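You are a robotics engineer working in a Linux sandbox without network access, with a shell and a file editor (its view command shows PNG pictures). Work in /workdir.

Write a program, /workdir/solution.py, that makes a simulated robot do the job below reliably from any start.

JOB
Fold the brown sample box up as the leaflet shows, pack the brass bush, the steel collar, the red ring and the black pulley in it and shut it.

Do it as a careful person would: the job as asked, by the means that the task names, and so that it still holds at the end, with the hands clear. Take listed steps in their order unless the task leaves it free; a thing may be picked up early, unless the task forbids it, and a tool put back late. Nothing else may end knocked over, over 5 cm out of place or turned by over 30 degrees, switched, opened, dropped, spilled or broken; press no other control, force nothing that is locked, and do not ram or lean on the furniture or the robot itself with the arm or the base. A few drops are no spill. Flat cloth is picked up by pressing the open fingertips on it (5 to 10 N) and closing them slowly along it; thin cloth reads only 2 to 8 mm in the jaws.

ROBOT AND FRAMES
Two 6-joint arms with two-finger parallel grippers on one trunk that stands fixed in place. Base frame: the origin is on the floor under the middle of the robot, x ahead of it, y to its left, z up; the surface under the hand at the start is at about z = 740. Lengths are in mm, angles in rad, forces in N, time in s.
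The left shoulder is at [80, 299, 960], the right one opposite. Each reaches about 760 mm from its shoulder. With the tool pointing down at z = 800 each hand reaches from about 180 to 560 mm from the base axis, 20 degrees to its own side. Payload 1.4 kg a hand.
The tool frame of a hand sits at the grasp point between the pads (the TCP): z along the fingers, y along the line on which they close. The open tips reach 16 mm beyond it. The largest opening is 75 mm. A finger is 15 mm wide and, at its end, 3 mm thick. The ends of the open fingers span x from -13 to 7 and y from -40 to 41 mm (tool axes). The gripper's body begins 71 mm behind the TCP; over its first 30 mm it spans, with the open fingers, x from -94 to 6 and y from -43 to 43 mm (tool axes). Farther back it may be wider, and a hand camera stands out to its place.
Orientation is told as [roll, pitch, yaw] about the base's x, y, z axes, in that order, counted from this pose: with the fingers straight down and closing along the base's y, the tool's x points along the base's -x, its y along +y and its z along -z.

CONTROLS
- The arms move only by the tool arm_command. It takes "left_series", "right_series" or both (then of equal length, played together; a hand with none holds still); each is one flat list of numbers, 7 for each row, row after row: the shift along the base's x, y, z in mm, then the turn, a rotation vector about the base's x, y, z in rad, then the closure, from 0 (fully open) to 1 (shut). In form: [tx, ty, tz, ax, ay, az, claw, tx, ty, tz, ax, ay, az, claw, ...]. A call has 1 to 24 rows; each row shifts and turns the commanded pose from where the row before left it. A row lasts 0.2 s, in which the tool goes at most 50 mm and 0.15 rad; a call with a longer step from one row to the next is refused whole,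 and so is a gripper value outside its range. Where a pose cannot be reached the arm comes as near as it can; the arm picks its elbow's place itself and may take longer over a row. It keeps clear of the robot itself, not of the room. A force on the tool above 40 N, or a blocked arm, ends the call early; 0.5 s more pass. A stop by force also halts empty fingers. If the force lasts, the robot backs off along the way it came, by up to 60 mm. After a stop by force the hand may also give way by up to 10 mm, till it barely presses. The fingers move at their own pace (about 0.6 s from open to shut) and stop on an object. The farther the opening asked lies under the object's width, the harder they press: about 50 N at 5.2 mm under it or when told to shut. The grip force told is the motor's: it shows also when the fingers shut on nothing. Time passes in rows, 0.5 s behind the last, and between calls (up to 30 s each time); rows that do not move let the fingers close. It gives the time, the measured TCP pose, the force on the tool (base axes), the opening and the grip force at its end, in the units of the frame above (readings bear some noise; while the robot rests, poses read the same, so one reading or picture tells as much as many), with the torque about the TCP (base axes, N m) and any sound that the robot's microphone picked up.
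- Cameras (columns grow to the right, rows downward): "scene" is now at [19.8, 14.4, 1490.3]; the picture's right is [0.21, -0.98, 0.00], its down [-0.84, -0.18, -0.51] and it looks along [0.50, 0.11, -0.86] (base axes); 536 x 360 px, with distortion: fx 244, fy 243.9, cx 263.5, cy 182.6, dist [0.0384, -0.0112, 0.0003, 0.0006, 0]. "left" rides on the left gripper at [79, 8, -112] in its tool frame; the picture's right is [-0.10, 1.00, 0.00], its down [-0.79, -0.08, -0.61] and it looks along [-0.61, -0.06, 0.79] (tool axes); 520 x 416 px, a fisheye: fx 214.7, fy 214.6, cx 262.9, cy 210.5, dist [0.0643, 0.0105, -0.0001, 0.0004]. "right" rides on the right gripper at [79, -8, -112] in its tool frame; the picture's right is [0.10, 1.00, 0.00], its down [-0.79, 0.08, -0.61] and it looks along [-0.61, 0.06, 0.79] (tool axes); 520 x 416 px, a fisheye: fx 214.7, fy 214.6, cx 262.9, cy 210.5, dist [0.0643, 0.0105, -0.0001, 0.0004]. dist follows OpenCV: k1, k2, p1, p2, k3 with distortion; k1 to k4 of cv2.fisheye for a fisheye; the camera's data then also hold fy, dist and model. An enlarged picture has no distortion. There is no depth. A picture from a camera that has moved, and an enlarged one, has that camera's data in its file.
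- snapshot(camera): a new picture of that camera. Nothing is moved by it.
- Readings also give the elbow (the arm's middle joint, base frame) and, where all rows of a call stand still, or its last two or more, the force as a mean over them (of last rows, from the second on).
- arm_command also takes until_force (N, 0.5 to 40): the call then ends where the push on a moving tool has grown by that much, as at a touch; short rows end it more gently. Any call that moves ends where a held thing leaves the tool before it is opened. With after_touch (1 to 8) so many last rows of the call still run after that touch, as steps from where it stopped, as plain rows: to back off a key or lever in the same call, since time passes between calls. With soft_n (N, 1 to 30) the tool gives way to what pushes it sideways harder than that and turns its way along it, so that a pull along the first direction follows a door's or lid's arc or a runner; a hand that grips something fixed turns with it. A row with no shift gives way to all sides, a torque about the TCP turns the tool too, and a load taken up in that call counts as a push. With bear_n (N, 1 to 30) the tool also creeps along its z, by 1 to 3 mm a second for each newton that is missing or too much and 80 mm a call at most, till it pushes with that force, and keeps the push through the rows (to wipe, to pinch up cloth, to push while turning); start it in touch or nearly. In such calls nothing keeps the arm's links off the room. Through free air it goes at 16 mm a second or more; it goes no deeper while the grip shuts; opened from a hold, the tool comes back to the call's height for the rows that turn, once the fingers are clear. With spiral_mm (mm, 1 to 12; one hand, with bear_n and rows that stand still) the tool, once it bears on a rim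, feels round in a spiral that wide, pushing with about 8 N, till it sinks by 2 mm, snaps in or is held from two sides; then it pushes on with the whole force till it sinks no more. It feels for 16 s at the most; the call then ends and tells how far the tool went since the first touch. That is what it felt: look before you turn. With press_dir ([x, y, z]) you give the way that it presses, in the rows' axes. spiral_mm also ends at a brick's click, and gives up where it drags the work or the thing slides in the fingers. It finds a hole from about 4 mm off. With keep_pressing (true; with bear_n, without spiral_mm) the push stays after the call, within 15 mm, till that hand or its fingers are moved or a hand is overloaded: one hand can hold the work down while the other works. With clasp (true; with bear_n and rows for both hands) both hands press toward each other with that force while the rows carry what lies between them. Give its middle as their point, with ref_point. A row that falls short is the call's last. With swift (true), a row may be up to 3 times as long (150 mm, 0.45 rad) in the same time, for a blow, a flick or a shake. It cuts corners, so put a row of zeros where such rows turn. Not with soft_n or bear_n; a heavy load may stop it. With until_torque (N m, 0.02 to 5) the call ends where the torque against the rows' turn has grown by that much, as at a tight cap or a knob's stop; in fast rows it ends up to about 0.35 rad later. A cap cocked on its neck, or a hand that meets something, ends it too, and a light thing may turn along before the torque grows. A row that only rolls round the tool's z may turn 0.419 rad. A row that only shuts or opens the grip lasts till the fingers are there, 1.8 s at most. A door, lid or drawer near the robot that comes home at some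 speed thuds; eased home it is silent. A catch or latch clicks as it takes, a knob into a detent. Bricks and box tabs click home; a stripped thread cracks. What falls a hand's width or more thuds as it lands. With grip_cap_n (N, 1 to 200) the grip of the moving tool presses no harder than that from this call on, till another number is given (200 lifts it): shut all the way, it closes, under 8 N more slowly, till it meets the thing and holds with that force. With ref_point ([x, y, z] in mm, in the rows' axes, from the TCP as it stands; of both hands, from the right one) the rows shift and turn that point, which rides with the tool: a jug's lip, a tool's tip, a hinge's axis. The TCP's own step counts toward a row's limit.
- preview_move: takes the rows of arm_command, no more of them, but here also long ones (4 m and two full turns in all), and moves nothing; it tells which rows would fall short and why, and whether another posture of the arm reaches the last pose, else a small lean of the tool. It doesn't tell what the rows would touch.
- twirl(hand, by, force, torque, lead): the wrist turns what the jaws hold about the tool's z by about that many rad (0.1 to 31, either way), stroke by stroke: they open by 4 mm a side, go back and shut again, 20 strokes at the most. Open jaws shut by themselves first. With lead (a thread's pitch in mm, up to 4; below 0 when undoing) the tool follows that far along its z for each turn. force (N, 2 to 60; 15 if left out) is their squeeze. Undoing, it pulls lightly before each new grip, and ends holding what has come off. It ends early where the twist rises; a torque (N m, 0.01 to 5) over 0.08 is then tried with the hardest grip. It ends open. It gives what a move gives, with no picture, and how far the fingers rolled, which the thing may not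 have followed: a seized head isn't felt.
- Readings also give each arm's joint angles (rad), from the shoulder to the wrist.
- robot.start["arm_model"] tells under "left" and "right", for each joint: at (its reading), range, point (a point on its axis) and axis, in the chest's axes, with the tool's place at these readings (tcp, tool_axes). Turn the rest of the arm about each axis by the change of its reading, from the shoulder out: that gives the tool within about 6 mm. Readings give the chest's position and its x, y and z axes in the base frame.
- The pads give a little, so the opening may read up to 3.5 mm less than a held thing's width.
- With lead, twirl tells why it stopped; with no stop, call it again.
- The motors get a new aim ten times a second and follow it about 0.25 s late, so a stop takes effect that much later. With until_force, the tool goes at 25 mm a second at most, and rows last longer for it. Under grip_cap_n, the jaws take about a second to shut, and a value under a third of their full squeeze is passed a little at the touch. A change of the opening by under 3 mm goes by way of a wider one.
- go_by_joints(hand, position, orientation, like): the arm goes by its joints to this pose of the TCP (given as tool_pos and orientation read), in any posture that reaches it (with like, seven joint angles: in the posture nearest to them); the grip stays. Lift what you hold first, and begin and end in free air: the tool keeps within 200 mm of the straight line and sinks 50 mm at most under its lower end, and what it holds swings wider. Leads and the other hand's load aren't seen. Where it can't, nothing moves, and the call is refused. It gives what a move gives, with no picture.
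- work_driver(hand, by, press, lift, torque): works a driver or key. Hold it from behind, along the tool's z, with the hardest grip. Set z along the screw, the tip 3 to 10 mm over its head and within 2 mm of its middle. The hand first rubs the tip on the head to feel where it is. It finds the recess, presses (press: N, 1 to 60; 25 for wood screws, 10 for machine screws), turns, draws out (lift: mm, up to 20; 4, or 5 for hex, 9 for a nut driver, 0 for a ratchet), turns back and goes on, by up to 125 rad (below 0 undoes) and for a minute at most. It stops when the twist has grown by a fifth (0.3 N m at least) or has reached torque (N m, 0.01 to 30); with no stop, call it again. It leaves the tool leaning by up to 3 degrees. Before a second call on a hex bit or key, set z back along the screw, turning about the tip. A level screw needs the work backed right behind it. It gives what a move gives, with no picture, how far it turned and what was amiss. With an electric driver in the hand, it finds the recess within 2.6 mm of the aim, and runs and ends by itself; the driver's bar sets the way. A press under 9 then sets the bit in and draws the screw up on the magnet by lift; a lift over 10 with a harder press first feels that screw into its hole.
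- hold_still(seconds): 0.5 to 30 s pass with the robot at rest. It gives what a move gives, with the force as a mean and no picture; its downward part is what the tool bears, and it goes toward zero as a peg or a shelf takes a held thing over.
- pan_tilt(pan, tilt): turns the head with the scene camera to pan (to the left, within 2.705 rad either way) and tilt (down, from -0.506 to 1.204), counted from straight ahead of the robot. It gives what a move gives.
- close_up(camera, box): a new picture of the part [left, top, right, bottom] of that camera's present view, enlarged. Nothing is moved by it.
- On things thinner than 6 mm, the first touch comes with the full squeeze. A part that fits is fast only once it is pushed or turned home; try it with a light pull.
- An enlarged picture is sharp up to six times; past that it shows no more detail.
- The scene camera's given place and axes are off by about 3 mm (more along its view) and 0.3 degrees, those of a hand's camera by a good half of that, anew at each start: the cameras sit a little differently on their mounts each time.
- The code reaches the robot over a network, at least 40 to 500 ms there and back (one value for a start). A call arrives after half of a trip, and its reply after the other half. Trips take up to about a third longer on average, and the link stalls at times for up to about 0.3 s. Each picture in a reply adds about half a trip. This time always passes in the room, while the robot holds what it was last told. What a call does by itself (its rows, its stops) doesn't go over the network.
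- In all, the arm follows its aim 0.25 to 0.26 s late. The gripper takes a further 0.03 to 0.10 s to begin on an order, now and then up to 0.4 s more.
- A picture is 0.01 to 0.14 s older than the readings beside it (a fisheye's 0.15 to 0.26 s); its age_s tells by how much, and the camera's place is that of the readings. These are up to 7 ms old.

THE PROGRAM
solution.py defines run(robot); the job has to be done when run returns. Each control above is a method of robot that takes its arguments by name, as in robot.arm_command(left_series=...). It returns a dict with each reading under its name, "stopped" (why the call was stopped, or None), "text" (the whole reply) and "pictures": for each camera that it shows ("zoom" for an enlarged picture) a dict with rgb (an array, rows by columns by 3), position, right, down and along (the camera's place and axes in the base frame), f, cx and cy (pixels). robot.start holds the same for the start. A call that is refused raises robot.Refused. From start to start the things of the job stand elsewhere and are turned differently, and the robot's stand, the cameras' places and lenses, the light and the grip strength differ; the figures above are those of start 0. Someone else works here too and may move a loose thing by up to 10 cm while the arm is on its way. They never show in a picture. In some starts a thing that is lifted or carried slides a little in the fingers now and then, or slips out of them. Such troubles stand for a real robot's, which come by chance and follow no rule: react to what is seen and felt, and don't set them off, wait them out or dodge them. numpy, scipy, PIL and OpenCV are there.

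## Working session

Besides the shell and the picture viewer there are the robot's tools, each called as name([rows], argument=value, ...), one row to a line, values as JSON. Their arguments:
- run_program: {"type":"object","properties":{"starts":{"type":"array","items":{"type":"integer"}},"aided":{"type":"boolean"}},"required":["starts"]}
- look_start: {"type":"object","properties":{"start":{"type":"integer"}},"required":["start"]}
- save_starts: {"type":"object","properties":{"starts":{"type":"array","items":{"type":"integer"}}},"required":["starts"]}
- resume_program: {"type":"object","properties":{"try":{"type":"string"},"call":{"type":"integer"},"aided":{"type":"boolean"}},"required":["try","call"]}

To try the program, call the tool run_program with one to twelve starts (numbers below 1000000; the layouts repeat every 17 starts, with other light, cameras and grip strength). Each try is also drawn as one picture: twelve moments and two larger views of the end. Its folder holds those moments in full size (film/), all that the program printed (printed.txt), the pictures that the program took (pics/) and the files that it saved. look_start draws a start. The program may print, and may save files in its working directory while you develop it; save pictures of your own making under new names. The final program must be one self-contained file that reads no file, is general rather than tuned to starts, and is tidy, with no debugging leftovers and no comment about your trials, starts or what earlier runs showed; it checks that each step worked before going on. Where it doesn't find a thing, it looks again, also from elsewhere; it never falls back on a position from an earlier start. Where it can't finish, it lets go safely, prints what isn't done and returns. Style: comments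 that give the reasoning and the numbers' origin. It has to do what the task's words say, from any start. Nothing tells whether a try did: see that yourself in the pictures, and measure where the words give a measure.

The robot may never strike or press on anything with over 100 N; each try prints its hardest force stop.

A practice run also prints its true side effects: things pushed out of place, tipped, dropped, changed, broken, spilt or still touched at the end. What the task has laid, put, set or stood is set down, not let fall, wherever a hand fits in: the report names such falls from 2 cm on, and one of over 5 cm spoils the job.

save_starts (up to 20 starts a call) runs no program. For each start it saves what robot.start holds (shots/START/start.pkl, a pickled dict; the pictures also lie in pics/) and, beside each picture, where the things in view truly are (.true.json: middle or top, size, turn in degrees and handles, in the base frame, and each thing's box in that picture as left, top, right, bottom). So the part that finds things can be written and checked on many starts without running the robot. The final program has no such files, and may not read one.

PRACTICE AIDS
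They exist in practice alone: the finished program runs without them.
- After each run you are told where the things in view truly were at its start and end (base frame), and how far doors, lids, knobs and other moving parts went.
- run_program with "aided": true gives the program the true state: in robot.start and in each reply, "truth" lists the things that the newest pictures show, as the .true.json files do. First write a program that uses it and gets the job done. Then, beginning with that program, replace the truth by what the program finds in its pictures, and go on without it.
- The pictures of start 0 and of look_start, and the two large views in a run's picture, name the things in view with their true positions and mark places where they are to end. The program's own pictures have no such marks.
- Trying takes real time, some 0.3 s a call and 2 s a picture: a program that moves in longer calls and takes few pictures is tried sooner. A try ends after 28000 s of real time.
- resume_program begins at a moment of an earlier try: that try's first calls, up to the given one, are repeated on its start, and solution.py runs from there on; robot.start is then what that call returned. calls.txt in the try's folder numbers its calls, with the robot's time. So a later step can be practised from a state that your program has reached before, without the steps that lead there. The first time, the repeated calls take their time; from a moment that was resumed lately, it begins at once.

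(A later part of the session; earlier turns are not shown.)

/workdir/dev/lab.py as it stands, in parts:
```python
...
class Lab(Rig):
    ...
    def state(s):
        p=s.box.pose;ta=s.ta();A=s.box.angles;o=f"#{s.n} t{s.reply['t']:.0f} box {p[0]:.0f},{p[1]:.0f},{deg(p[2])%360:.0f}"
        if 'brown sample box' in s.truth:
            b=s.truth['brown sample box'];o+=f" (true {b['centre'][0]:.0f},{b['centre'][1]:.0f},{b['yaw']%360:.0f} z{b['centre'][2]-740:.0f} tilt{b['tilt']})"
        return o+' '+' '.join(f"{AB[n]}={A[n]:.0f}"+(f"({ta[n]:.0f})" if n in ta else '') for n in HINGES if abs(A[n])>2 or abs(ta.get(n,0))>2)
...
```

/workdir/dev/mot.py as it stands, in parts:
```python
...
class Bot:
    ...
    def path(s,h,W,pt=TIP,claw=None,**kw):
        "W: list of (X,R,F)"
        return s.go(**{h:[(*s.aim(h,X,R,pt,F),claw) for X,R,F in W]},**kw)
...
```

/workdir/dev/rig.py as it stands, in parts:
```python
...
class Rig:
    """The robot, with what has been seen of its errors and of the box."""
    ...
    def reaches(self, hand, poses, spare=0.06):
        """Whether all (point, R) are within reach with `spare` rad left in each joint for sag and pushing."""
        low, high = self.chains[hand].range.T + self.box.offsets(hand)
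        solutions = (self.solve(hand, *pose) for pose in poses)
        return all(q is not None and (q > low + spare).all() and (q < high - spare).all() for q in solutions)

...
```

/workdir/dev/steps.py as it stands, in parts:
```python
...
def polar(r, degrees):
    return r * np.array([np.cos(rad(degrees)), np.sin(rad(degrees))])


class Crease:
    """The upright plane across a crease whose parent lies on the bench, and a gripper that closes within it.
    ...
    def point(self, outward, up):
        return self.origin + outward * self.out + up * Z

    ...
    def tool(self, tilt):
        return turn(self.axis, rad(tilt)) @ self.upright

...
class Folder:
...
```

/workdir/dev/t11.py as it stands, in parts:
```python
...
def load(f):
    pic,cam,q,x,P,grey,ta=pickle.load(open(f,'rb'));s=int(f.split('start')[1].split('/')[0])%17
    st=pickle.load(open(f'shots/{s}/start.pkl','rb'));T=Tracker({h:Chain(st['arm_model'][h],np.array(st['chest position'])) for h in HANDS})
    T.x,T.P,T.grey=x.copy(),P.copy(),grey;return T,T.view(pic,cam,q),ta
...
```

```bash
cd /workdir; cat dev/steps.py
```

```text
from rig import *

# ---------------------------------------------------------------- folding

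KEPT, MOST = 0.56, 77.0   # a crease keeps this share of a fold held for some seconds, and at most this angle
CREASE_MOMENT = 250.0     # N mm that a long crease resists with


def polar(r, degrees):
    return r * np.array([np.cos(rad(degrees)), np.sin(rad(degrees))])


class Crease:
    """The upright plane across a crease whose parent lies on the bench, and a gripper that closes within it.

    Points are (outward, up) from the crease. The gripper's tilt is in degrees, body inward positive. The hand
    camera is on the side `camera` along the crease, and the body may be pitched that way to gain reach.
    """

    def __init__(self, rig, name, camera, along=0, pitch=0):
        panel, (R, t) = PANELS[name], rig.box.frames()['floor']
        self.out, self.axis, self.width = R @ panel.out, R @ panel.axis, panel.width
        x = self.axis * np.sign(self.axis @ camera)
        self.origin = R @ panel.at + t + along * x
        self.upright = turn(np.cross(Z, x), rad(pitch)) @ np.c_[x, np.cross(-Z, x), -Z]
        self.outer = np.sign(self.upright[:, 1] @ self.out)
        self.corner = 6 * min(1, pitch / 5)

    def point(self, outward, up):
        return self.origin + outward * self.out + up * Z

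    def way(self, outward, up):
        return outward * self.out + up * Z

    def tool(self, tilt):
        return turn(self.axis, rad(tilt)) @ self.upright

    def tip(self, outward):
        """The lowest corner of a fingertip that is so far outward of the gripper's middle."""
        return np.array([self.corner, self.outer * outward, 16])


class Folder:
    def __init__(self, rig):
        self.rig, self.box = rig, rig.box

    def find_box(self):
        rig, box = self.rig, self.box
        view = box.view(rig.reply['pictures']['scene'], 'scene')
        box.search(view, (410, 0), 240, rad(np.arange(0, 360, 8)))
        box.fit(view, (6, 4, 3, 2))
        for hand in HANDS:
            box.fit(box.view(rig.reply['pictures'][hand], hand, rig.joints(hand)))
        lid_right = np.cos(box.pose[2]) < 0
        self.lead, self.rear = HANDS if lid_right else HANDS[::-1]
        self.far, self.near = '-+' if lid_right else '+-'
        grid = np.mgrid[150:420:2, -400:401:20, :1].transpose(1, 2, 3, 0)[:, :, 0] + TABLE * Z
        tint = np.nan_to_num(view.sample(view.tint, view.project(grid)))
        self.edge = grid[np.argmax((tint < -0.17).mean(1) > 0.25), 0, 0]
        self.station = np.array([max(self.edge + 95, 385.), 110 if lid_right else -110, np.pi if lid_right else 0])

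    @staticmethod
    def own(hand):
        return Y if hand == 'left' else -Y

    def on_box(self, u, v, z, pose=None):
        pose = self.box.pose if pose is None else pose
        return np.array([*pose[:2], TABLE]) + turn(Z, pose[2]) @ [u, v, z]

    def park(self, *hands):
        self.rig.move({h: self.rig.route(h, 290 * X + 320 * self.own(h) + 900 * Z, DOWN, clear=130) for h in hands})

    def drag(self):
        rig, box = self.rig, self.box
        toward = np.cos(box.pose[2])
        u = np.clip((390 - box.pose[0]) / toward, -55, 55)
        spots = {self.lead: (u, -140), self.rear: (u, 230)}
        tools = {h: leaning(0, 25, 90 * self.own(h)[1]) for h in HANDS}

        def aims(z, pose=None, force=None):
            return {h: rig.aim(h, self.on_box(*spots[h], z, pose), tools[h], force=force and force(h)) for h in HANDS}

        rig.move({h: rig.route(h, self.on_box(*spots[h], 30), tools[h], opening=0) for h in HANDS})
        for h in HANDS:
            rig.learn_lag(h)
        rig.look(self.lead)
        rig.look(self.rear)
        rig.move({h: [a] for h, a in aims(12).items()}, step=12)
        rig.move({h: [a] for h, a in aims(3, force=lambda h: -6 * Z).items()}, step=4)
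        for _ in range(3):
            start = box.pose.copy()
            gap = self.station - start
            gap[2] = (gap[2] + np.pi) % (2 * np.pi) - np.pi
            if np.hypot(*gap[:2]) < 9 and abs(gap[2]) < 0.035:
                break
            before = sum(rig.where(h)[0] for h in HANDS), rig.where('left')[0] - rig.where('right')[0]
            way = [aims(3, start + gap * k, lambda h: 3.3 * unit(self.on_box(*spots[h], 0, self.station)
                                                                 - self.on_box(*spots[h], 0)) - 6 * Z)
                   for k in np.linspace(0, 1, 5)]
            rig.move({h: [a[h] for a in way] for h in HANDS}, step=15)
            line = rig.where('left')[0] - rig.where('right')[0]
            spin = np.arctan2(np.cross(before[1], line)[2], before[1] @ line)
            middle = sum(rig.where(h)[0] for h in HANDS) / 2
            centre = middle + turn(Z, spin) @ (self.on_box(0, 0, 0) - before[0] / 2)
            box.forget(np.arange(3), [*centre[:2], start[2] + spin], [6, 6, 0.03])
            rig.look(self.lead)
        rig.move({h: [aims(3, force=lambda h: -3 * Z)[h], aims(50)[h]] for h in HANDS}, step=15)
        box.loosen(15, 0.03)

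    def across(self, hand, name, poses, along=0):
        """The way of standing over a crease that reaches all (outward, up, tilt) with the least pitch."""
        lengthwise = name[-1] in '+-'
        # At the front the fingers' broad backs have to clear the ears, which takes some pitch.
        for pitch in (0, 10, 20, 30, 38)[2 * (name == 'inner'):]:
            how = dict(camera=self.own(hand) if lengthwise else -X, along=along, pitch=pitch)
            c = Crease(self.rig, name, **how)
            if self.rig.reaches(hand, [(c.point(r, z), c.tool(tilt)) for r, z, tilt in poses]):
                return how
        raise Trouble(f'the {hand} hand does not reach the {name}')

    def bend(self, name):
        angles = self.box.angles
        return angles[name] + (angles['top'] if name == 'inner' else 0)

    @staticmethod
    def span(name):
        """From the crease to the free edge; the inner wall is taken between its tabs."""
        return 47 if name == 'inner' else PANELS[name].width

    def expect(self, name, angle, spread=10):
        if name == 'inner':
            # Of the two creases beside the narrow top strip, the inner one takes nearly all of a fold.
            self.box.set_angle('top', angle / 8, 3)
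            angle *= 7 / 8
        self.box.set_angle(name, angle, spread)
        self.box.loosen(5, 0.03)

    def roll(self, hand, name, along=0, tilts=(16, 48), goal=44):
        """Fold a panel up with one hand: one fingertip holds the parent down, the other pad squeezes the
        panel's edge, and the hand rocks over the first tip. Each stroke starts from what the last one left."""
        rig, rest, width = self.rig, max(0, self.bend(name)), self.span(name)
        flat = rest < 4
        if flat:
            # The pad has only the card's 3 mm to bite on: it takes a hard squeeze, and a short stroke.
            inside, strokes, tilt, press, squeeze = min(66 - width, 22), 1, tilts[0], 23, 15 - 2 * (name == 'inner')
        else:
            inside, strokes, tilt, press, squeeze = 5 + 6 * (name == 'inner'), 3, tilts[1], 13, 12
        opening = inside + width + 9
        hover = polar(width, rest)[1] + 22
        how = self.across(hand, name, [(15, hover, -3), (15, 0, -3), (-5, 10, tilt)], along)
        c = Crease(rig, name, **how)
        rig.travel(hand, c.point(-inside, hover), c.tool(-3), c.tip(-opening / 2), opening)
        rig.look(hand)
        if abs(self.bend(name) - rest) > 6 or flat and self.bend(name) > 6:
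            return
        c = Crease(rig, name, **how)

        def on_tip(a, w, press=0, moment=0, up=1.5, opening=None):
            return rig.aim(hand, c.point(-inside, up), c.tool(a), c.tip(-w / 2), -press * Z, moment * c.axis, opening)

        def squeezed(a):
            """Opening and fold at a tilt, with the edge sticking to the pad."""
            meets = np.arcsin(min(1, (inside * np.sin(rad(a)) + polar(width, rest)[1] + 3) / width))
            return inside * np.cos(rad(a)) + width * np.cos(meets), a + deg(meets)

        rig.settle(hand, c.point(-inside, 10), c.tool(-3), c.tip(-opening / 2))
        rig.move({hand: [on_tip(-3, opening, 4, -100)]}, step=3)
        for _ in range(strokes):
            span = squeezed(-3)[0]
            rig.move({hand: [on_tip(-3, opening, 8, -100)]}, step=20)
            # A moment brings the outer tip down on the bench too; it is eased till that tip slides to the edge.
            for moment in (-650, -300, 0, 250) if flat else (-100,):
                rig.move({hand: [on_tip(-3, span, min(press, 20), moment)]}, step=20)
                rig.grip(hand, span - 8 if flat else 0, grip_cap_n=10)
                rig.report(hand, name, 'shut')
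                if rig.width(hand) < span + 2:
                    break
            if rig.width(hand) < 15:
                rest = max(rest, goal + 5)
                break
            way = [on_tip(-3, span, press, max(moment, -200) * flat, opening=0)] * (1 + 2 * flat)
            way += [on_tip(a, squeezed(a)[0], press, CREASE_MOMENT) for a in np.linspace(0, tilt, 5)[1:]]
            try:
                rig.move({hand: way}, step=15, spin=0.05 if flat else 0.1, grip_cap_n=squeeze)
                rig.wait(1.5 if flat else 2)
            except Trouble:
                break
            rig.report(hand, name, 'held')
            slipped = rig.width(hand) < 15
            rest = max(rest, KEPT * squeezed(tilt * (0.5 if slipped and flat else 1))[1] - 3)
            rig.move({hand: [on_tip(tilt, rig.width(hand), 8, CREASE_MOMENT / 2),
                             on_tip(0.8 * tilt, opening, 8, opening=opening)]}, step=25)
            if rest > goal:
                break
        rig.grip(hand, opening)
        rig.move({hand: [on_tip(0.3 * tilt, opening, up=12), on_tip(0, opening, up=60)]}, step=25)
        self.expect(name, rest)
        rig.look(hand)

    def take_hold(self, hand, name, how, tilt):
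        """Straddle a raised panel and shut on it, which brings it into line with the fingers.
        Returns how far from the crease the fingertips hold it; None if a close look finds it too low."""
        rig, width = self.rig, self.span(name)

        def plan():
            level, out = polar(width, 90 + tilt - self.bend(name))
            r = max(level - 19, 12, (out + 8) * np.tan(rad(-tilt)))
            return level, r, r * out / level - 12, out + 6

        def pose(r, out):
            c = Crease(rig, name, **how)
            return c.point(*(polar(r, 90 + tilt) + polar(out, tilt))), c.tool(tilt), c.tip(0)

        level, r, inner, outer = plan()
        opening = outer - inner + 4
        rig.travel(hand, *pose(level + 20, outer - opening / 2), opening)
        rig.look(hand)
        level, r, inner, outer = plan()
        if level - r < 9:
            return None
        middle = outer - opening / 2
        rig.settle(hand, *pose(level + 5, middle), tries=1)
        rig.move({hand: [rig.aim(hand, *pose(r, middle))]}, step=8)
        # The edge rises as the panel comes into line and takes the pad along: shut by steps, and rise with it.
        rise = 0.6 * (width - level)
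        rig.push(hand, [rig.aim(hand, *pose(r + rise * k ** 2, middle * (1 - k)), opening=opening * (1 - k) + 4 * k)
                        for k in np.linspace(0, 1, 7)[1:]], step=8)
        rig.report(hand, name, 'caught')
        rig.push(hand, [(*rig.sent[hand], 0)])
        rig.report(hand, name, 'pinched')
        if not 1 < rig.width(hand) < 6:
            raise Trouble(f'the {name} is not flat between the fingers')
        return r + rise

    def overfold(self, hand, name, along=0, top=139):
        rig = self.rig
        how = self.across(hand, name, [(25, 60, 0), (-15, 15, top - 90)], along)
        r = self.take_hold(hand, name, how, 0)
        if r is None:
            return
        c = Crease(rig, name, **how)

        def at(angle, load, r=r):
            return rig.aim(hand, c.point(*polar(r, angle)), c.tool(angle - 90), c.tip(0), -4 * load * Z,
                           CREASE_MOMENT * load * c.axis)

        rig.move({hand: [at(a, 1) for a in np.linspace(90, top, 4)]}, step=15, spin=0.1)
        rig.wait(3)
        rig.report(hand, name, 'over')
        rig.move({hand: [at(110, 0.6), at(90, 0.3)]}, step=20)
        rig.grip(hand, 40)
        rig.move({hand: [at(90, 0, 70)]}, step=20)
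        self.expect(name, MOST)
        rig.look(hand)

    def stand_up(self, hand, name, along=0):
        for _ in range(8):
            (self.roll if self.bend(name) < 38 else self.overfold)(hand, name, along)
            if self.bend(name) > 70:
                return
        raise Trouble(f'the {name} does not stay up')

    def raise_front(self):
        rig, hand = self.rig, self.lead
        how = self.across(hand, 'inner', [(45, 25, -45), (-60, 75, 35), (-35, 47, 45)])
        for _ in range(8):
            if self.bend('inner') < 17:
                self.roll(hand, 'inner', 0, (36, 40), 20)
            elif r := self.take_hold(hand, 'inner', how, -45):
                break
        else:
            raise Trouble('the inner wall does not come up')
        c = Crease(rig, 'front', **how)

        def at(front, top, inner, force=0, heading=0, r=r):
            place = polar(48.5, front) + polar(6, front + top) + polar(r, front + top + inner)
            return rig.aim(hand, c.point(*place), c.tool(front + top + inner - 90), c.tip(0),
                           c.way(*polar(force, heading)), -55 * (force > 0) * c.axis)

        rig.move({hand: [at(f, 14, 31 - f / 8, 5, f + 90) for f in np.linspace(8, 76, 6)]}, step=15)
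        rig.report(hand, 'front', 'up r%.0f' % r)
        rig.wait(2)
        rig.move({hand: [at(55, 20, 20, 2, 150)] + [at(28, top, 20, 11, 212) for top in (25, 40, 55, 70, 90)]},
                 step=8, spin=0.1)
        rig.report(hand, 'front', 'top')
        rig.wait(3)
        rig.move({hand: [at(34, 65, 20, 4, 215), at(40, 42, 20)]}, step=12)
        rig.grip(hand, 45)
        rig.move({hand: [at(40, 42, 20, r=75)]}, step=20)
        self.believe(front=(40, 10), top=(50, 10), inner=(12, 2))
        rig.look(hand)

    def believe(self, **angles):
        for name, (angle, spread) in angles.items():
            self.box.set_angle(name, angle, spread)
        self.box.loosen(5, 0.03)

    def roll_in(self):
        rig, hand = self.rig, self.lead
        how = self.across(hand, 'front', [(75, 70, -30), (10, 55, -30), (-3, 5, 0)])
        c = Crease(rig, 'front', **how)
        front, top, inner = (self.box.angles[name] for name in ('front', 'top', 'inner'))

        def on_wall(front, heading):
            return polar(48.5, front) + polar(6, heading - inner) + polar(32, heading) + polar(1.5, heading - 90)

        def press(*way, tilt=-30, opening=62):
            """Lead the inner fingertip through (outward, up, outward force, upward force); tells its height."""
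            tip = c.tip(-opening / 2)
            rig.push(hand, [rig.aim(hand, c.point(*p[:2]), c.tool(tilt), tip, c.way(*p[2:]), 0, opening) for p in way],
                     step=6, spin=0.08)
            rig.report(hand, 'front', '%s %s' % (np.round(way[-1]), ((rig.where(hand, tip)[0] - c.origin) @ np.c_[c.out, Z]).round()))
            return (rig.where(hand, tip)[0] - c.origin)[2]

        rig.travel(hand, c.point(*on_wall(front - 12, front - 12 + top + inner)), c.tool(-30), c.tip(-31), 62, 130)
        rig.look(hand)
        c = Crease(rig, 'front', **how)
        press((*on_wall(front, front + top + inner + 8), -1, -1), (*on_wall(60, 142), -2, -3), (*on_wall(74, 160), -2, -4))
        press((-34, 55, -2, -5))
        for load in (15, 18, 21, 24, 0):
            if not load:
                raise Trouble('the inner wall does not go down over the ears')
            press((-34, 52, 0, -load))
            press(*[(v, 48, 2, -load) for v in (-28, -21, -14)])
            press((-14, 48, 0, -6), (-24, 48, -2, -6), (-35, 52, -2, -5))
            if press((-35, 52, 0, -10)) < 43:
                break
        for dip, slack in ((35, 14), (45, 6), (55, 3)):
            tip = np.array([-5, 49.5]) + polar(33, 180 + dip) + polar(1.5, 90 + dip)
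            line = np.array([2 + slack, min(30, tip[1])]) - tip
            press((*tip, 0, -4), tilt=deg(np.arctan2(line[1], line[0])), opening=np.hypot(*line))
        for _ in range(4):
            load = 4
            for _ in range(4):
                above = press((-24, 12, 0, -load), tilt=0, opening=28) - 13
                load += np.clip(0.4 * above, -4, 3)
                if abs(above) < 3.5:
                    break
            if self.seat_tabs(c):
                break
        else:
            raise Trouble('the tabs do not click into their slots')
        rig.push(hand, [rig.aim(hand, c.point(-3, 90), c.tool(0))], step=20)
        for name in ('front', 'side+', 'side-', 'front ear+', 'front ear-'):
            self.box.set_angle(name, 89.5, 1)
        self.believe(top=(80, 1), inner=(100, 1))
        rig.look(hand)

    def seat_tabs(self, c):
        """Squeeze the foot of the double wall shut, then slide the pads down it under a lighter squeeze."""
        rig, hand, clicks = self.rig, self.lead, self.rig.clicks
        rig.push(hand, [rig.aim(hand, c.point(-3, 12), c.tool(0), opening=0)], step=5)
        rig.push(hand, [(*rig.sent[hand], 0)])
        rig.report(hand, 'front', 'low %s' % ((rig.where(hand)[0] - c.origin) @ np.c_[c.out, Z]).round())
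        place = rig.where(hand)[0]
        for force in (8, 20, 26, 30, 33):
            if rig.clicks > clicks or rig.width(hand) > 11:
                break
            rig.push(hand, [rig.aim(hand, place, c.tool(0), force=-force * Z)], step=8, grip_cap_n=20)
            rig.wait(1)
            rig.report(hand, 'front', 'drag %d %.1f' % (force, (rig.where(hand)[0] - c.origin)[2]))
        rig.push(hand, [rig.aim(hand, rig.where(hand)[0], c.tool(0), force=-2 * Z)], step=15)
        rig.push(hand, [rig.aim(hand, c.point(-8, 14), c.tool(0), opening=28)], step=3, grip_cap_n=200)
        return rig.clicks > clicks

    def hold_down(self, hand, v, force=16):
        rig = self.rig
        R = leaning(0, 25, 90 * self.own(hand)[1])
        rig.travel(hand, self.on_box(0, v, 30), R, opening=0)
        rig.look(hand)
        spot = self.on_box(0, v, 3)
        rig.move({hand: [rig.aim(hand, spot + 9 * Z, R)]}, step=12)
        rig.move({hand: [rig.aim(hand, spot, R, force=-4 * Z)]}, step=4)
        rig.move({hand: [rig.aim(hand, spot, R, force=-force * Z)]}, step=12)

    def let_go(self, hand):
        point, R = self.rig.where(hand)
        self.rig.move({hand: [self.rig.aim(hand, point, R, force=-3 * Z), self.rig.aim(hand, point + 40 * Z, R)]},
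                      step=20)

    def fold_ear(self, hand, name, top=138):
        """Pinch an ear from above and turn it about its crease. A push would only lean the side wall over."""
        rig, ear, side = self.rig, PANELS[name], PANELS[name].parent
        sign = np.sign(ear.at[0])

        def grasp(angle, lean=90, up=0):
            """Fingertips 18 mm down the ear and 35 mm from its crease; the camera swings by the robot's side."""
            R, t = self.box.frames(**{name: angle, side: lean})[name]
            x = unit(R @ ear.out * [1, 1, 0]) * (1 if name[-1] == self.far else -1)
            point = R @ [sign * 119.5, ear.at[1] + 35 * ear.out[1], 0] + t + up * Z
            return point, turn(Z, rad(10 * twist * (angle < 10))) @ np.c_[x, np.cross(-Z, x), -Z]

        twist = np.sign((self.box.frames()[name][0] @ ear.axis)[2])
        start, lean = self.box.angles[name], self.box.angles[side]
        rig.travel(hand, *grasp(start, lean, 45), opening=40, clear=80)
        rig.look(hand)
        start, lean = self.box.angles[name], self.box.angles[side]
        rig.settle(hand, *grasp(start, lean, 26), tries=1)
        rig.move({hand: [rig.aim(hand, *grasp(start, lean))]}, step=10)
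        rig.move({hand: [rig.aim(hand, *grasp(max(start, 10)), opening=0)]}, step=4)
        rig.grip(hand, 0)
        rig.report(hand, name, 'pinched')
        if rig.width(hand) < 1:
            raise Trouble(f'the {name} is not between the fingers')
        rig.move({hand: [rig.aim(hand, *grasp(a)) for a in np.linspace(max(start, 10), top, 10)]}, step=12)
        rig.report(hand, name, 'turned')
        rig.wait(2.5)
        rig.report(hand, name, 'held')
        rig.move({hand: [rig.aim(hand, *grasp(a)) for a in np.linspace(top, 80, 4)]}, step=15)
        rig.grip(hand, 30)
        rig.move({hand: [rig.aim(hand, *grasp(80, 85, 50))]}, step=15)
        self.box.set_angle(name, MOST, 6)
        self.box.set_angle(side, lean, 4)
        self.box.loosen(4, 0.03)
        rig.look(hand)

    def hold_front(self):
        """The lead hand takes the box by its double wall."""
        rig, hand = self.rig, self.lead
        c = Crease(rig, 'front', -X)
        rig.travel(hand, c.point(-3, 80), c.tool(0), opening=40, clear=90)
        rig.look(hand)
        c = Crease(rig, 'front', -X)
        rig.settle(hand, c.point(-3, 62), c.tool(0), tries=1)
        rig.move({hand: [rig.aim(hand, c.point(-3, 25), c.tool(0))]}, step=12)
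        rig.grip(hand, 0)
        rig.report(hand, 'front', 'pinched')
        if not 5 < rig.width(hand) < 12:
            raise Trouble('the front wall is not between the fingers')
        rig.push(hand, [rig.aim(hand, c.point(-3, 25), c.tool(0), force=-7 * Z)], step=8)

    def lift_lid(self):
        """Take the lid off the bench by the friction of a fingertip that presses on the flap's root."""
        rig, hand = self.rig, self.rear

        def at(lid, off=0, up=9, force=0):
            c = Crease(rig, 'lid', -X)
            place = polar(147 + off, lid) + polar(up, lid + 90)
            return c.point(*place), c.tool(-38), TIP, c.way(*polar(force, lid + 160))

        rig.travel(hand, *at(0, 25, 45)[:2], opening=0, clear=110)
        rig.look(hand)
        rig.settle(hand, *at(0, 14, 11)[:2])
        rig.move({hand: [rig.aim(hand, *at(0, force=5))]}, step=5)
        rig.move({hand: [rig.aim(hand, *at(lid, force=5)) for lid in np.linspace(5, 48, 6)]}, step=12)
        rig.report(hand, 'lid', 'lifted')
        rig.wait(2)
        rig.move({hand: [rig.aim(hand, *at(36, force=3)), rig.aim(hand, *at(26)), rig.aim(hand, *at(24, 30))]}, step=15)
        self.believe(back=(2, 3), lid=(22, 8))
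        rig.look(hand)

    def on_lid(self, c, back, lid, r=120, off=0, force=0):
        """Aim for the rear hand's shut fingertips on the lid's outer face, r from its crease."""
        place = polar(48.5, back) + polar(r, back + lid) + polar(3 + off, back + lid - 90)
        return c.point(*place), c.tool(-50), TIP, c.way(*polar(force, back + lid + 80))

    def raise_back(self):
        rig, hand = self.rig, self.rear
        c, back, lid = Crease(rig, 'back', -X), self.box.angles['back'], self.box.angles['lid']
        rig.move({hand: [rig.aim(hand, *self.on_lid(c, back, lid, 165, 16))]}, step=20)
        rig.settle(hand, *self.on_lid(c, back, lid, 118, 16)[:2], tries=1)
        for b in np.linspace(back, 90, 7)[1:]:
            rig.move({hand: [rig.aim(hand, *self.on_lid(c, b, lid + 10, 115 + b / 7, force=2))]}, step=15)
            rig.report(hand, 'lid', 'up %.0f' % b)
        rig.wait(2)
        rig.move({hand: [rig.aim(hand, *self.on_lid(c, b, lid, off=off)) for b, off in ((80, 0), (65, 0), (50, 10), (45, 40))]},
                 step=25)
        self.believe(back=(48, 10), lid=(lid + 3, 8))
        rig.look(hand)

    def centre_box(self):
        """Slide the box to where both hands reach into it, and let go."""
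        rig, hand = self.rig, self.lead
        point, R = rig.where(hand)
        shift = np.r_[self.station[0], 10 * self.own(hand)[1], 0] - self.on_box(0, 0, 0) * [1, 1, 0]
        rig.push(hand, [rig.aim(hand, point + k * shift, R, force=-2 * Z) for k in (0, 0.5, 1)], step=15)
        self.box.forget(np.arange(2), self.box.pose[:2] + (rig.where(hand)[0] - point)[:2], [5, 5])
        rig.grip(hand, 40)
        rig.move({hand: [rig.aim(hand, point + shift + 70 * Z, R)]}, step=20)
        self.box.loosen(3, 0.04)
        rig.look(hand)
```

```bash
cd /workdir; cat dev/t15.py; cat dev/lid.sh; cat dev/lg.sh; cat dev/m.py; cat runs/063_start1/log.txt | cut -c1-220; python3 dev/t15.py 063_start1 right | tail -20
```

```text
import sys,pickle,numpy as np
sys.path.insert(0,'/workdir/dev')
from steps import *
f=open(f'/workdir/runs/{sys.argv[1]}/state.pkl','rb');h=sys.argv[2]
while True:
    try: key,blob=pickle.load(f)
    except Exception: break
    d=pickle.loads(blob);r=d['reply']
    print(d['n'],r['t'],r[h+'_tool_pos'],r[h+'_force'],r.get('stopped'))
#!/bin/bash
/workdir/dev/lg.sh $1 "${2:-.}" 330 | sed -E 's/ (fr|to|in|s[+-]|fe[+-])=[-0-9.]+(\([-0-9]+\))?//g'
#!/bin/bash
# lg.sh run [grep-pattern] [width]
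for d in /workdir/runs/$1*; do echo "#### $d"; grep -E "${2:-.}" $d/log.txt | sed 's/  look //; s/ z[0-2] tilt0//' | cut -c1-${3:-200}; done
# montage: m.py cols scale files...
import sys
from PIL import Image, ImageDraw
cols=int(sys.argv[1]);sc=float(sys.argv[2]);fs=sys.argv[3:]
ims=[Image.open(f).convert('RGB') for f in fs]
ims=[i.resize((int(i.size[0]*sc),int(i.size[1]*sc)),Image.LANCZOS) for i in ims]
w=max(i.size[0] for i in ims);h=max(i.size[1] for i in ims)
W=Image.new('RGB',(w*cols,h*((len(ims)+cols-1)//cols)))
for k,i in enumerate(ims):
    ImageDraw.Draw(i).text((3,3),fs[k].split('/')[-1][:-4],fill=(255,255,0));W.paste(i,((k%cols)*w,(k//cols)*h))
W.save('/workdir/v/a.png')
resumed 0.37 /workdir/runs/062_start1/state.pkl call 381
  look right 0.96 192 d0 #383 t633 box 391,113,182 (true 393,108,182 z1 tilt0) fr=88(90) to=79(80) in=100(100) fl=81(80) s+=89(89) fe+=90(90) be+=77(76) w+=81(79) s-=90(89) fe-=90(90) be-=77(76) w-=80(79)
    386 lifted lid w0.0 g43 F [-0.7  0.3 -0.2] M [-0.3  0.1  0. ] fl=80.0 w+=79.3 w-=79.2 be+=75.5 be-=76.5 s+=88.8 s-=88.8 in=100.4 to=80.1
  look right 0.65 105 d133 #389 t645 box 391,113,182 (true 393,110,182 z2 tilt0) fr=88(90) to=79(80) in=100(100) li=22(0) fl=81(80) s+=89(89) fe+=90(90) be+=77(76) w+=81(79) s-=90(89) fe-=90(90) be-=77(76) w-=80(79)
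  look scene 0.99 238 d0 #390 t645 box 391,112,182 (true 393,110,182 z2 tilt0) fr=88(90) to=79(80) in=100(100) li=3(0) fl=81(80) s+=89(89) fe+=90(90) be+=77(76) w+=81(79) s-=90(89) fe-=90(90) be-=77(76) w-=80(79)
  look right 0.95 223 d0 #391 t645 box 391,112,182 (true 393,110,182 z2 tilt0) fr=88(90) to=79(80) in=100(100) fl=81(80) s+=89(89) fe+=90(90) be+=77(76) w+=81(79) s-=90(89) fe-=90(90) be-=77(76) w-=80(79)
== lifted 391
   > 393 stopped in row 4 (right hand): the force on the tool passed its limit at 40 N (the readings are from after the stop); the commanded pose is now the measured one
  File "solution.py", line 7, in run
    j.lift_lid(); log('== lifted',g.n); j.raise_back(); log('== back',g.n); j.park(j.rear); j.centre_box()
  File "/workdir/dev/steps.py", line 461, in raise_back
    rig.settle(hand, *self.on_lid(c, back, lid, 118, 16)[:2], tries=1)
  File "/workdir/dev/rig.py", line 167, in settle
    self.move({hand: [self.aim(hand, point, R, at)]}, step=15)
  File "/workdir/dev/rig.py", line 122, in move
    raise Trouble(reply['stopped'] or 'a pose was out of reach')
rig.Trouble: stopped in row 4 (right hand): the force on the tool passed its limit at 40 N (the readings are from after the stop); the commanded pose is now the measured one


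END #394 t651 box 391,112,182 (true 393,110,182 z1 tilt0) fr=88(90) to=79(80) in=100(100) fl=81(80) s+=89(89) fe+=90(90) be+=77(76) w+=81(79) s-=90(89) fe-=90(90) be-=77(76) w-=80(79)
381 630.7 [295.0, -322.8, 913.3] [-0.1, 0.0, 0.4] None
382 633.2 [402.6, -198.1, 793.1] [0.3, -0.5, 0.4] None
383 633.2 [402.6, -198.1, 793.1] [0.3, -0.5, 0.4] None
384 634.8 [399.8, -182.1, 758.5] [-0.1, 0.1, 0.8] None
385 637.0 [397.8, -163.4, 761.7] [-0.1, -5.1, 0.6] None
386 639.9 [392.1, -100.6, 857.4] [-0.7, 0.3, -0.2] None
387 642.5 [392.2, -100.6, 857.3] [0.0, -0.2, -0.3] None
388 645.0 [398.8, -175.7, 827.9] [-0.8, -0.3, -0.9] None
389 645.0 [398.8, -175.7, 827.9] [-0.8, -0.3, -0.9] None
390 645.0 [398.8, -175.7, 827.9] [-0.8, -0.3, -0.9] None
391 645.0 [398.8, -175.7, 827.9] [-0.8, -0.3, -0.9] None
392 648.8 [395.9, -183.8, 745.9] [-3.6, 0.4, 5.9] None
393 650.1 [397.8, -176.0, 752.4] [0.8, -0.5, -0.7] stopped in row 4 (right hand): the force on the tool passed its limit at 40 N (the readings are from after the stop); the commanded pose is now the measured one
394 651.3 [398.6, -176.9, 751.6] [0.1, -0.8, 0.5] None
```

```bash
cd /workdir; ls runs | tail -12; ls runs/062_start1 | head -50; cat runs/062_start1/log.txt | cut -c1-240; ls shots | head -30
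```

```text
057_start1
057_start5
057_start9
058_start0
058_start1
058_start5
058_start9
059_start1
060_start1
061_start1
062_start1
063_start1
calls.txt
film
film.png
log.txt
ov377.png
ov383.png
ov393.png
ov395.png
pics
printed.txt
solution.py
state.pkl
view377.pkl
view383.pkl
view393.pkl
view395.pkl
resumed 0.0 /workdir/runs/061_start1/state.pkl call 375
  look left 1.00 198 d0 #377 t626 box 391,112,182 (true 393,111,182 z1 tilt0) fr=88(90) to=79(80) in=100(99) fl=82(80) s+=89(89) fe+=90(90) be+=77(76) w+=81(79) s-=90(89) fe-=90(90) be-=77(76) w-=80(79)
    380 pinched front w8.6 g57 F [0.3 0.4 0.4] M [-1.   0.2  0. ] s+=88.7 s-=88.7 fr=89.6 in=100.4 to=80.1 fe+=89.6 fe-=89.6
  look right 0.94 175 d0 #383 t633 box 391,112,182 (true 393,108,182 z1 tilt0) fr=88(90) to=79(80) in=100(100) fl=81(80) s+=89(89) fe+=90(90) be+=77(76) w+=81(79) s-=90(89) fe-=90(90) be-=77(76) w-=80(79)
    386 caught flap w4.3 g0 F [0.8 0.  0.1] M [-0.2  0.   0.2] fl=88.6
    387 pinched flap w2.2 g57 F [0.  0.2 0.1] M [-0.1 -0.4  0.3] fl=90.1
    388 lifted lid w1.9 g57 F [-4.8 -4.7 -1.1] M [ 0.4 -3.   1.5] li=25.6 fl=77.0 w+=79.3 w-=79.3 be+=75.5 be-=76.5 s+=88.8 s-=88.8 in=100.3 to=80.2
  look right 0.94 163 d0 #393 t648 box 390,111,182 (true 393,108,182 z2 tilt0) fr=88(90) to=79(80) in=100(100) li=4(7) fl=81(80) s+=89(89) fe+=90(90) be+=77(76) w+=81(79) s-=90(89) fe-=90(90) be-=77(76) w-=80(79)
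== lifted 393
  look right 0.90 130 d133 #395 t652 box 390,112,182 (true 393,108,182 z2 tilt0) fr=88(90) to=79(80) in=100(100) li=5(7) fl=81(80) s+=89(89) fe+=90(90) be+=77(76) w+=81(79) s-=90(89) fe-=90(90) be-=77(76) w-=80(79)
   > 396 stopped in row 4 (right hand): the force on the tool passed its limit at 40 N (the readings are from after the stop); the commanded pose is now the measured one
  File "/workdir/dev/steps.py", line 469, in raise_back
    c, back, lid = self.behind_lid()
  File "/workdir/dev/steps.py", line 464, in behind_lid
    rig.settle(hand, *self.on_lid(c, back, lid, 125, 20)[:2], tries=1)
  File "/workdir/dev/rig.py", line 167, in settle
    self.move({hand: [self.aim(hand, point, R, at)]}, step=15)
  File "/workdir/dev/rig.py", line 122, in move
    raise Trouble(reply['stopped'] or 'a pose was out of reach')
rig.Trouble: stopped in row 4 (right hand): the force on the tool passed its limit at 40 N (the readings are from after the stop); the commanded pose is now the measured one


END #397 t656 box 390,112,182 (true 393,108,182 z2 tilt0) fr=88(90) to=79(80) in=100(100) li=5(7) fl=81(80) s+=89(89) fe+=90(90) be+=77(76) w+=81(79) s-=90(89) fe-=90(90) be-=77(76) w-=80(79)
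0
1
10
11
12
13
14
15
16
2
3
4
5
6
7
8
9
```

```bash
cd /workdir
cat > dev/t16.py <<'E'
import sys,pickle,numpy as np
sys.path.insert(0,'/workdir/dev')
from steps import *
f=open(f'/workdir/runs/{sys.argv[1]}/state.pkl','rb')
while True:
    try: key,blob=pickle.load(f)
    except Exception: break
    d=pickle.loads(blob);t=d['truth']
    print(d['n'],{k[17:]:v['now'] for k,v in t.items() if 'now' in v and ('back' in k or k.endswith('lid') or 'side' in k or 'flap' in k)})
E
python3 dev/t16.py 062_start1 | sed -n 8,18p
python3 - <<'E'
import sys,pickle
sys.path.insert(0,'/workdir/dev')
from steps import *
f=open('/workdir/runs/062_start1/state.pkl','rb')
key,blob=pickle.load(f);d=pickle.loads(blob)
for k,v in d['truth'].items():
    if 'back' in k or 'lid' in k: print(k,{a:b for a,b in v.items() if a not in('name',)})
E
ls start0 start0/pics v | head -60
```

```text
382 {'lid': 0.0, 'lid flap': 80.0, 'back wall': -0.0, 'right back ear': 75.5, 'left back ear': 76.5, 'right side': 88.7, 'left side': 88.7}
383 {'lid': 0.0, 'lid flap': 80.0, 'back wall': -0.0, 'right back ear': 75.5, 'left back ear': 76.5, 'right side': 88.7, 'left side': 88.7}
384 {'lid': 0.0, 'lid flap': 80.0, 'back wall': -0.0, 'right back ear': 75.5, 'left back ear': 76.5, 'right side': 88.7, 'left side': 88.7}
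385 {'lid': 0.0, 'lid flap': 80.0, 'back wall': -0.0, 'right back ear': 75.5, 'left back ear': 76.5, 'right side': 88.7, 'left side': 88.7}
386 {'lid': -0.0, 'lid flap': 88.6, 'back wall': -0.0, 'right back ear': 75.5, 'left back ear': 76.5, 'right side': 88.7, 'left side': 88.7}
387 {'lid': 0.0, 'lid flap': 90.1, 'back wall': -0.0, 'right back ear': 75.5, 'left back ear': 76.5, 'right side': 88.7, 'left side': 88.7}
388 {'lid': 25.6, 'lid flap': 77.0, 'back wall': -0.0, 'right back ear': 75.5, 'left back ear': 76.5, 'right side': 88.8, 'left side': 88.8}
389 {'lid': 25.6, 'lid flap': 77.0, 'back wall': -0.0, 'right back ear': 75.5, 'left back ear': 76.5, 'right side': 88.8, 'left side': 88.8}
390 {'lid': 14.4, 'lid flap': 79.9, 'back wall': -0.0, 'right back ear': 75.5, 'left back ear': 76.5, 'right side': 88.8, 'left side': 88.8}
391 {'lid': 7.3, 'lid flap': 79.8, 'back wall': -0.0, 'right back ear': 75.5, 'left back ear': 76.5, 'right side': 88.8, 'left side': 88.8}
392 {'lid': 7.3, 'lid flap': 79.8, 'back wall': -0.0, 'right back ear': 75.5, 'left back ear': 76.5, 'right side': 88.8, 'left side': 88.8}
brown sample box lid {'centre': [399.0, -85.0, 741.0], 'moves': 'turns', 'axis': [-1.0, -0.03, 0.0], 'pivot': [397.0, -14.0, 741.0], 'now': -0.0, 'shut_open': [90.0, 0.0]}
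brown sample box lid flap {'centre': [402.0, -160.0, 761.0], 'handles': [[402.0, -162.0, 773.0]], 'moves': 'turns', 'axis': [-1.0, -0.03, 0.0], 'pivot': [402.0, -157.0, 741.0], 'now': 80.1, 'shut_open': [90.0, 0.0]}
brown sample box right lid wing {'centre': [309.0, -91.0, 759.0], 'handles': [[307.0, -103.0, 773.0]], 'moves': 'turns', 'axis': [-0.03, 1.0, 0.0], 'pivot': [312.0, -88.0, 741.0], 'now': 79.3, 'shut_open': [90.0, 0.0]}
brown sample box back wall {'centre': [396.0, 10.0, 741.0], 'moves': 'turns', 'axis': [-1.0, -0.03, 0.0], 'pivot': [395.0, 34.0, 741.0], 'now': 0.0, 'shut_open': [90.0, 0.0]}
brown sample box left lid wing {'centre': [490.0, -86.0, 759.0], 'handles': [[493.0, -96.0, 773.0]], 'moves': 'turns', 'axis': [0.03, -1.0, 0.0], 'pivot': [486.0, -83.0, 741.0], 'now': 79.3, 'shut_open': [90.0, 0.0]}
brown sample box right back ear {'centre': [330.0, 29.0, 766.0], 'handles': [[350.0, 24.0, 762.0]], 'moves': 'turns', 'axis': [-0.02, 0.0, 1.0], 'pivot': [303.0, 35.0, 766.0], 'now': 75.5, 'shut_open': [90.0, 0.0]}
brown sample box left back ear {'centre': [461.0, 33.0, 766.0], 'handles': [[441.0, 28.0, 757.0]], 'moves': 'turns', 'axis': [-0.02, 0.0, -1.0], 'pivot': [487.0, 41.0, 766.0], 'now': 76.5, 'shut_open': [90.0, 0.0]}
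start0:
pics

start0/pics:
000_left.json
000_left.png
000_right.json
000_right.png
000_scene.json
000_scene.png

v:
a.png
b.png
```

```bash
cd /workdir; cat > dev/st.py <<'E'
"""load a logged state as an offline rig"""
import sys,pickle,numpy as np
sys.path.insert(0,'/workdir/dev')
from steps import *
np.set_printoptions(precision=1,suppress=True,linewidth=200)
def load(run,n=None):
    f=open(f'/workdir/runs/{run}/state.pkl','rb');d=None
    while True:
        try: key,blob=pickle.load(f)
        except Exception: break
        d=pickle.loads(blob)
        if n is not None and d['n']>=n: break
    g=Rig.__new__(Rig);g.__dict__.update(d);j=Folder(g);j.__dict__.update(d['job']);j.rig=g;j.box=g.box
    return g,j
E
cat > dev/t17.py <<'E'
from st import *
g,j=load('062_start1',381)
for x in (385,400):
 for y in (110,60,10,-20):
  g.box.x[:2]=x,y
  for pitch in (0,10,20,30):
    c=Crease(g,'back',-X,0,pitch);o=[]
    for b,l in((0,0),(10,10),(20,10),(30,10),(40,10),(50,10),(60,10),(70,10),(80,10)):
        f=80;place=polar(48.5,b)+polar(143,b+l)+polar(25,b+l+f)
        o.append(int(g.reaches('right',[(c.point(*place),c.tool(b+l+f-90))])))
    print(x,y,pitch,o)
E
cd dev; python3 t17.py
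```

```text
385 110 0 [1, 1, 1, 0, 0, 0, 0, 0, 0]
385 110 10 [1, 1, 1, 1, 0, 0, 0, 0, 0]
385 110 20 [1, 1, 1, 1, 0, 0, 0, 0, 0]
385 110 30 [1, 1, 1, 1, 1, 0, 0, 0, 0]
385 60 0 [1, 1, 1, 1, 0, 0, 0, 0, 0]
385 60 10 [1, 1, 1, 1, 0, 0, 0, 0, 0]
385 60 20 [1, 1, 1, 1, 1, 0, 0, 0, 0]
385 60 30 [1, 1, 1, 1, 1, 1, 0, 0, 0]
385 10 0 [1, 1, 1, 1, 0, 0, 0, 0, 0]
385 10 10 [1, 1, 1, 1, 1, 0, 0, 0, 0]
385 10 20 [1, 1, 1, 1, 1, 0, 0, 0, 0]
385 10 30 [1, 1, 1, 1, 1, 1, 0, 0, 0]
385 -20 0 [1, 1, 1, 1, 0, 0, 0, 0, 0]
385 -20 10 [1, 1, 1, 1, 1, 0, 0, 0, 0]
385 -20 20 [1, 1, 1, 1, 1, 1, 0, 0, 0]
385 -20 30 [1, 1, 1, 1, 1, 1, 1, 0, 0]
400 110 0 [1, 1, 1, 0, 0, 0, 0, 0, 0]
400 110 10 [1, 1, 1, 1, 0, 0, 0, 0, 0]
400 110 20 [1, 1, 1, 1, 0, 0, 0, 0, 0]
400 110 30 [1, 1, 1, 1, 1, 0, 0, 0, 0]
400 60 0 [1, 1, 1, 0, 0, 0, 0, 0, 0]
400 60 10 [1, 1, 1, 1, 0, 0, 0, 0, 0]
400 60 20 [1, 1, 1, 1, 1, 0, 0, 0, 0]
400 60 30 [1, 1, 1, 1, 1, 1, 0, 0, 0]
400 10 0 [1, 1, 1, 1, 0, 0, 0, 0, 0]
400 10 10 [1, 1, 1, 1, 1, 0, 0, 0, 0]
400 10 20 [1, 1, 1, 1, 1, 0, 0, 0, 0]
400 10 30 [1, 1, 1, 1, 1, 1, 0, 0, 0]
400 -20 0 [1, 1, 1, 1, 0, 0, 0, 0, 0]
400 -20 10 [1, 1, 1, 1, 1, 0, 0, 0, 0]
400 -20 20 [1, 1, 1, 1, 1, 1, 0, 0, 0]
400 -20 30 [1, 1, 1, 1, 1, 1, 1, 0, 0]
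```

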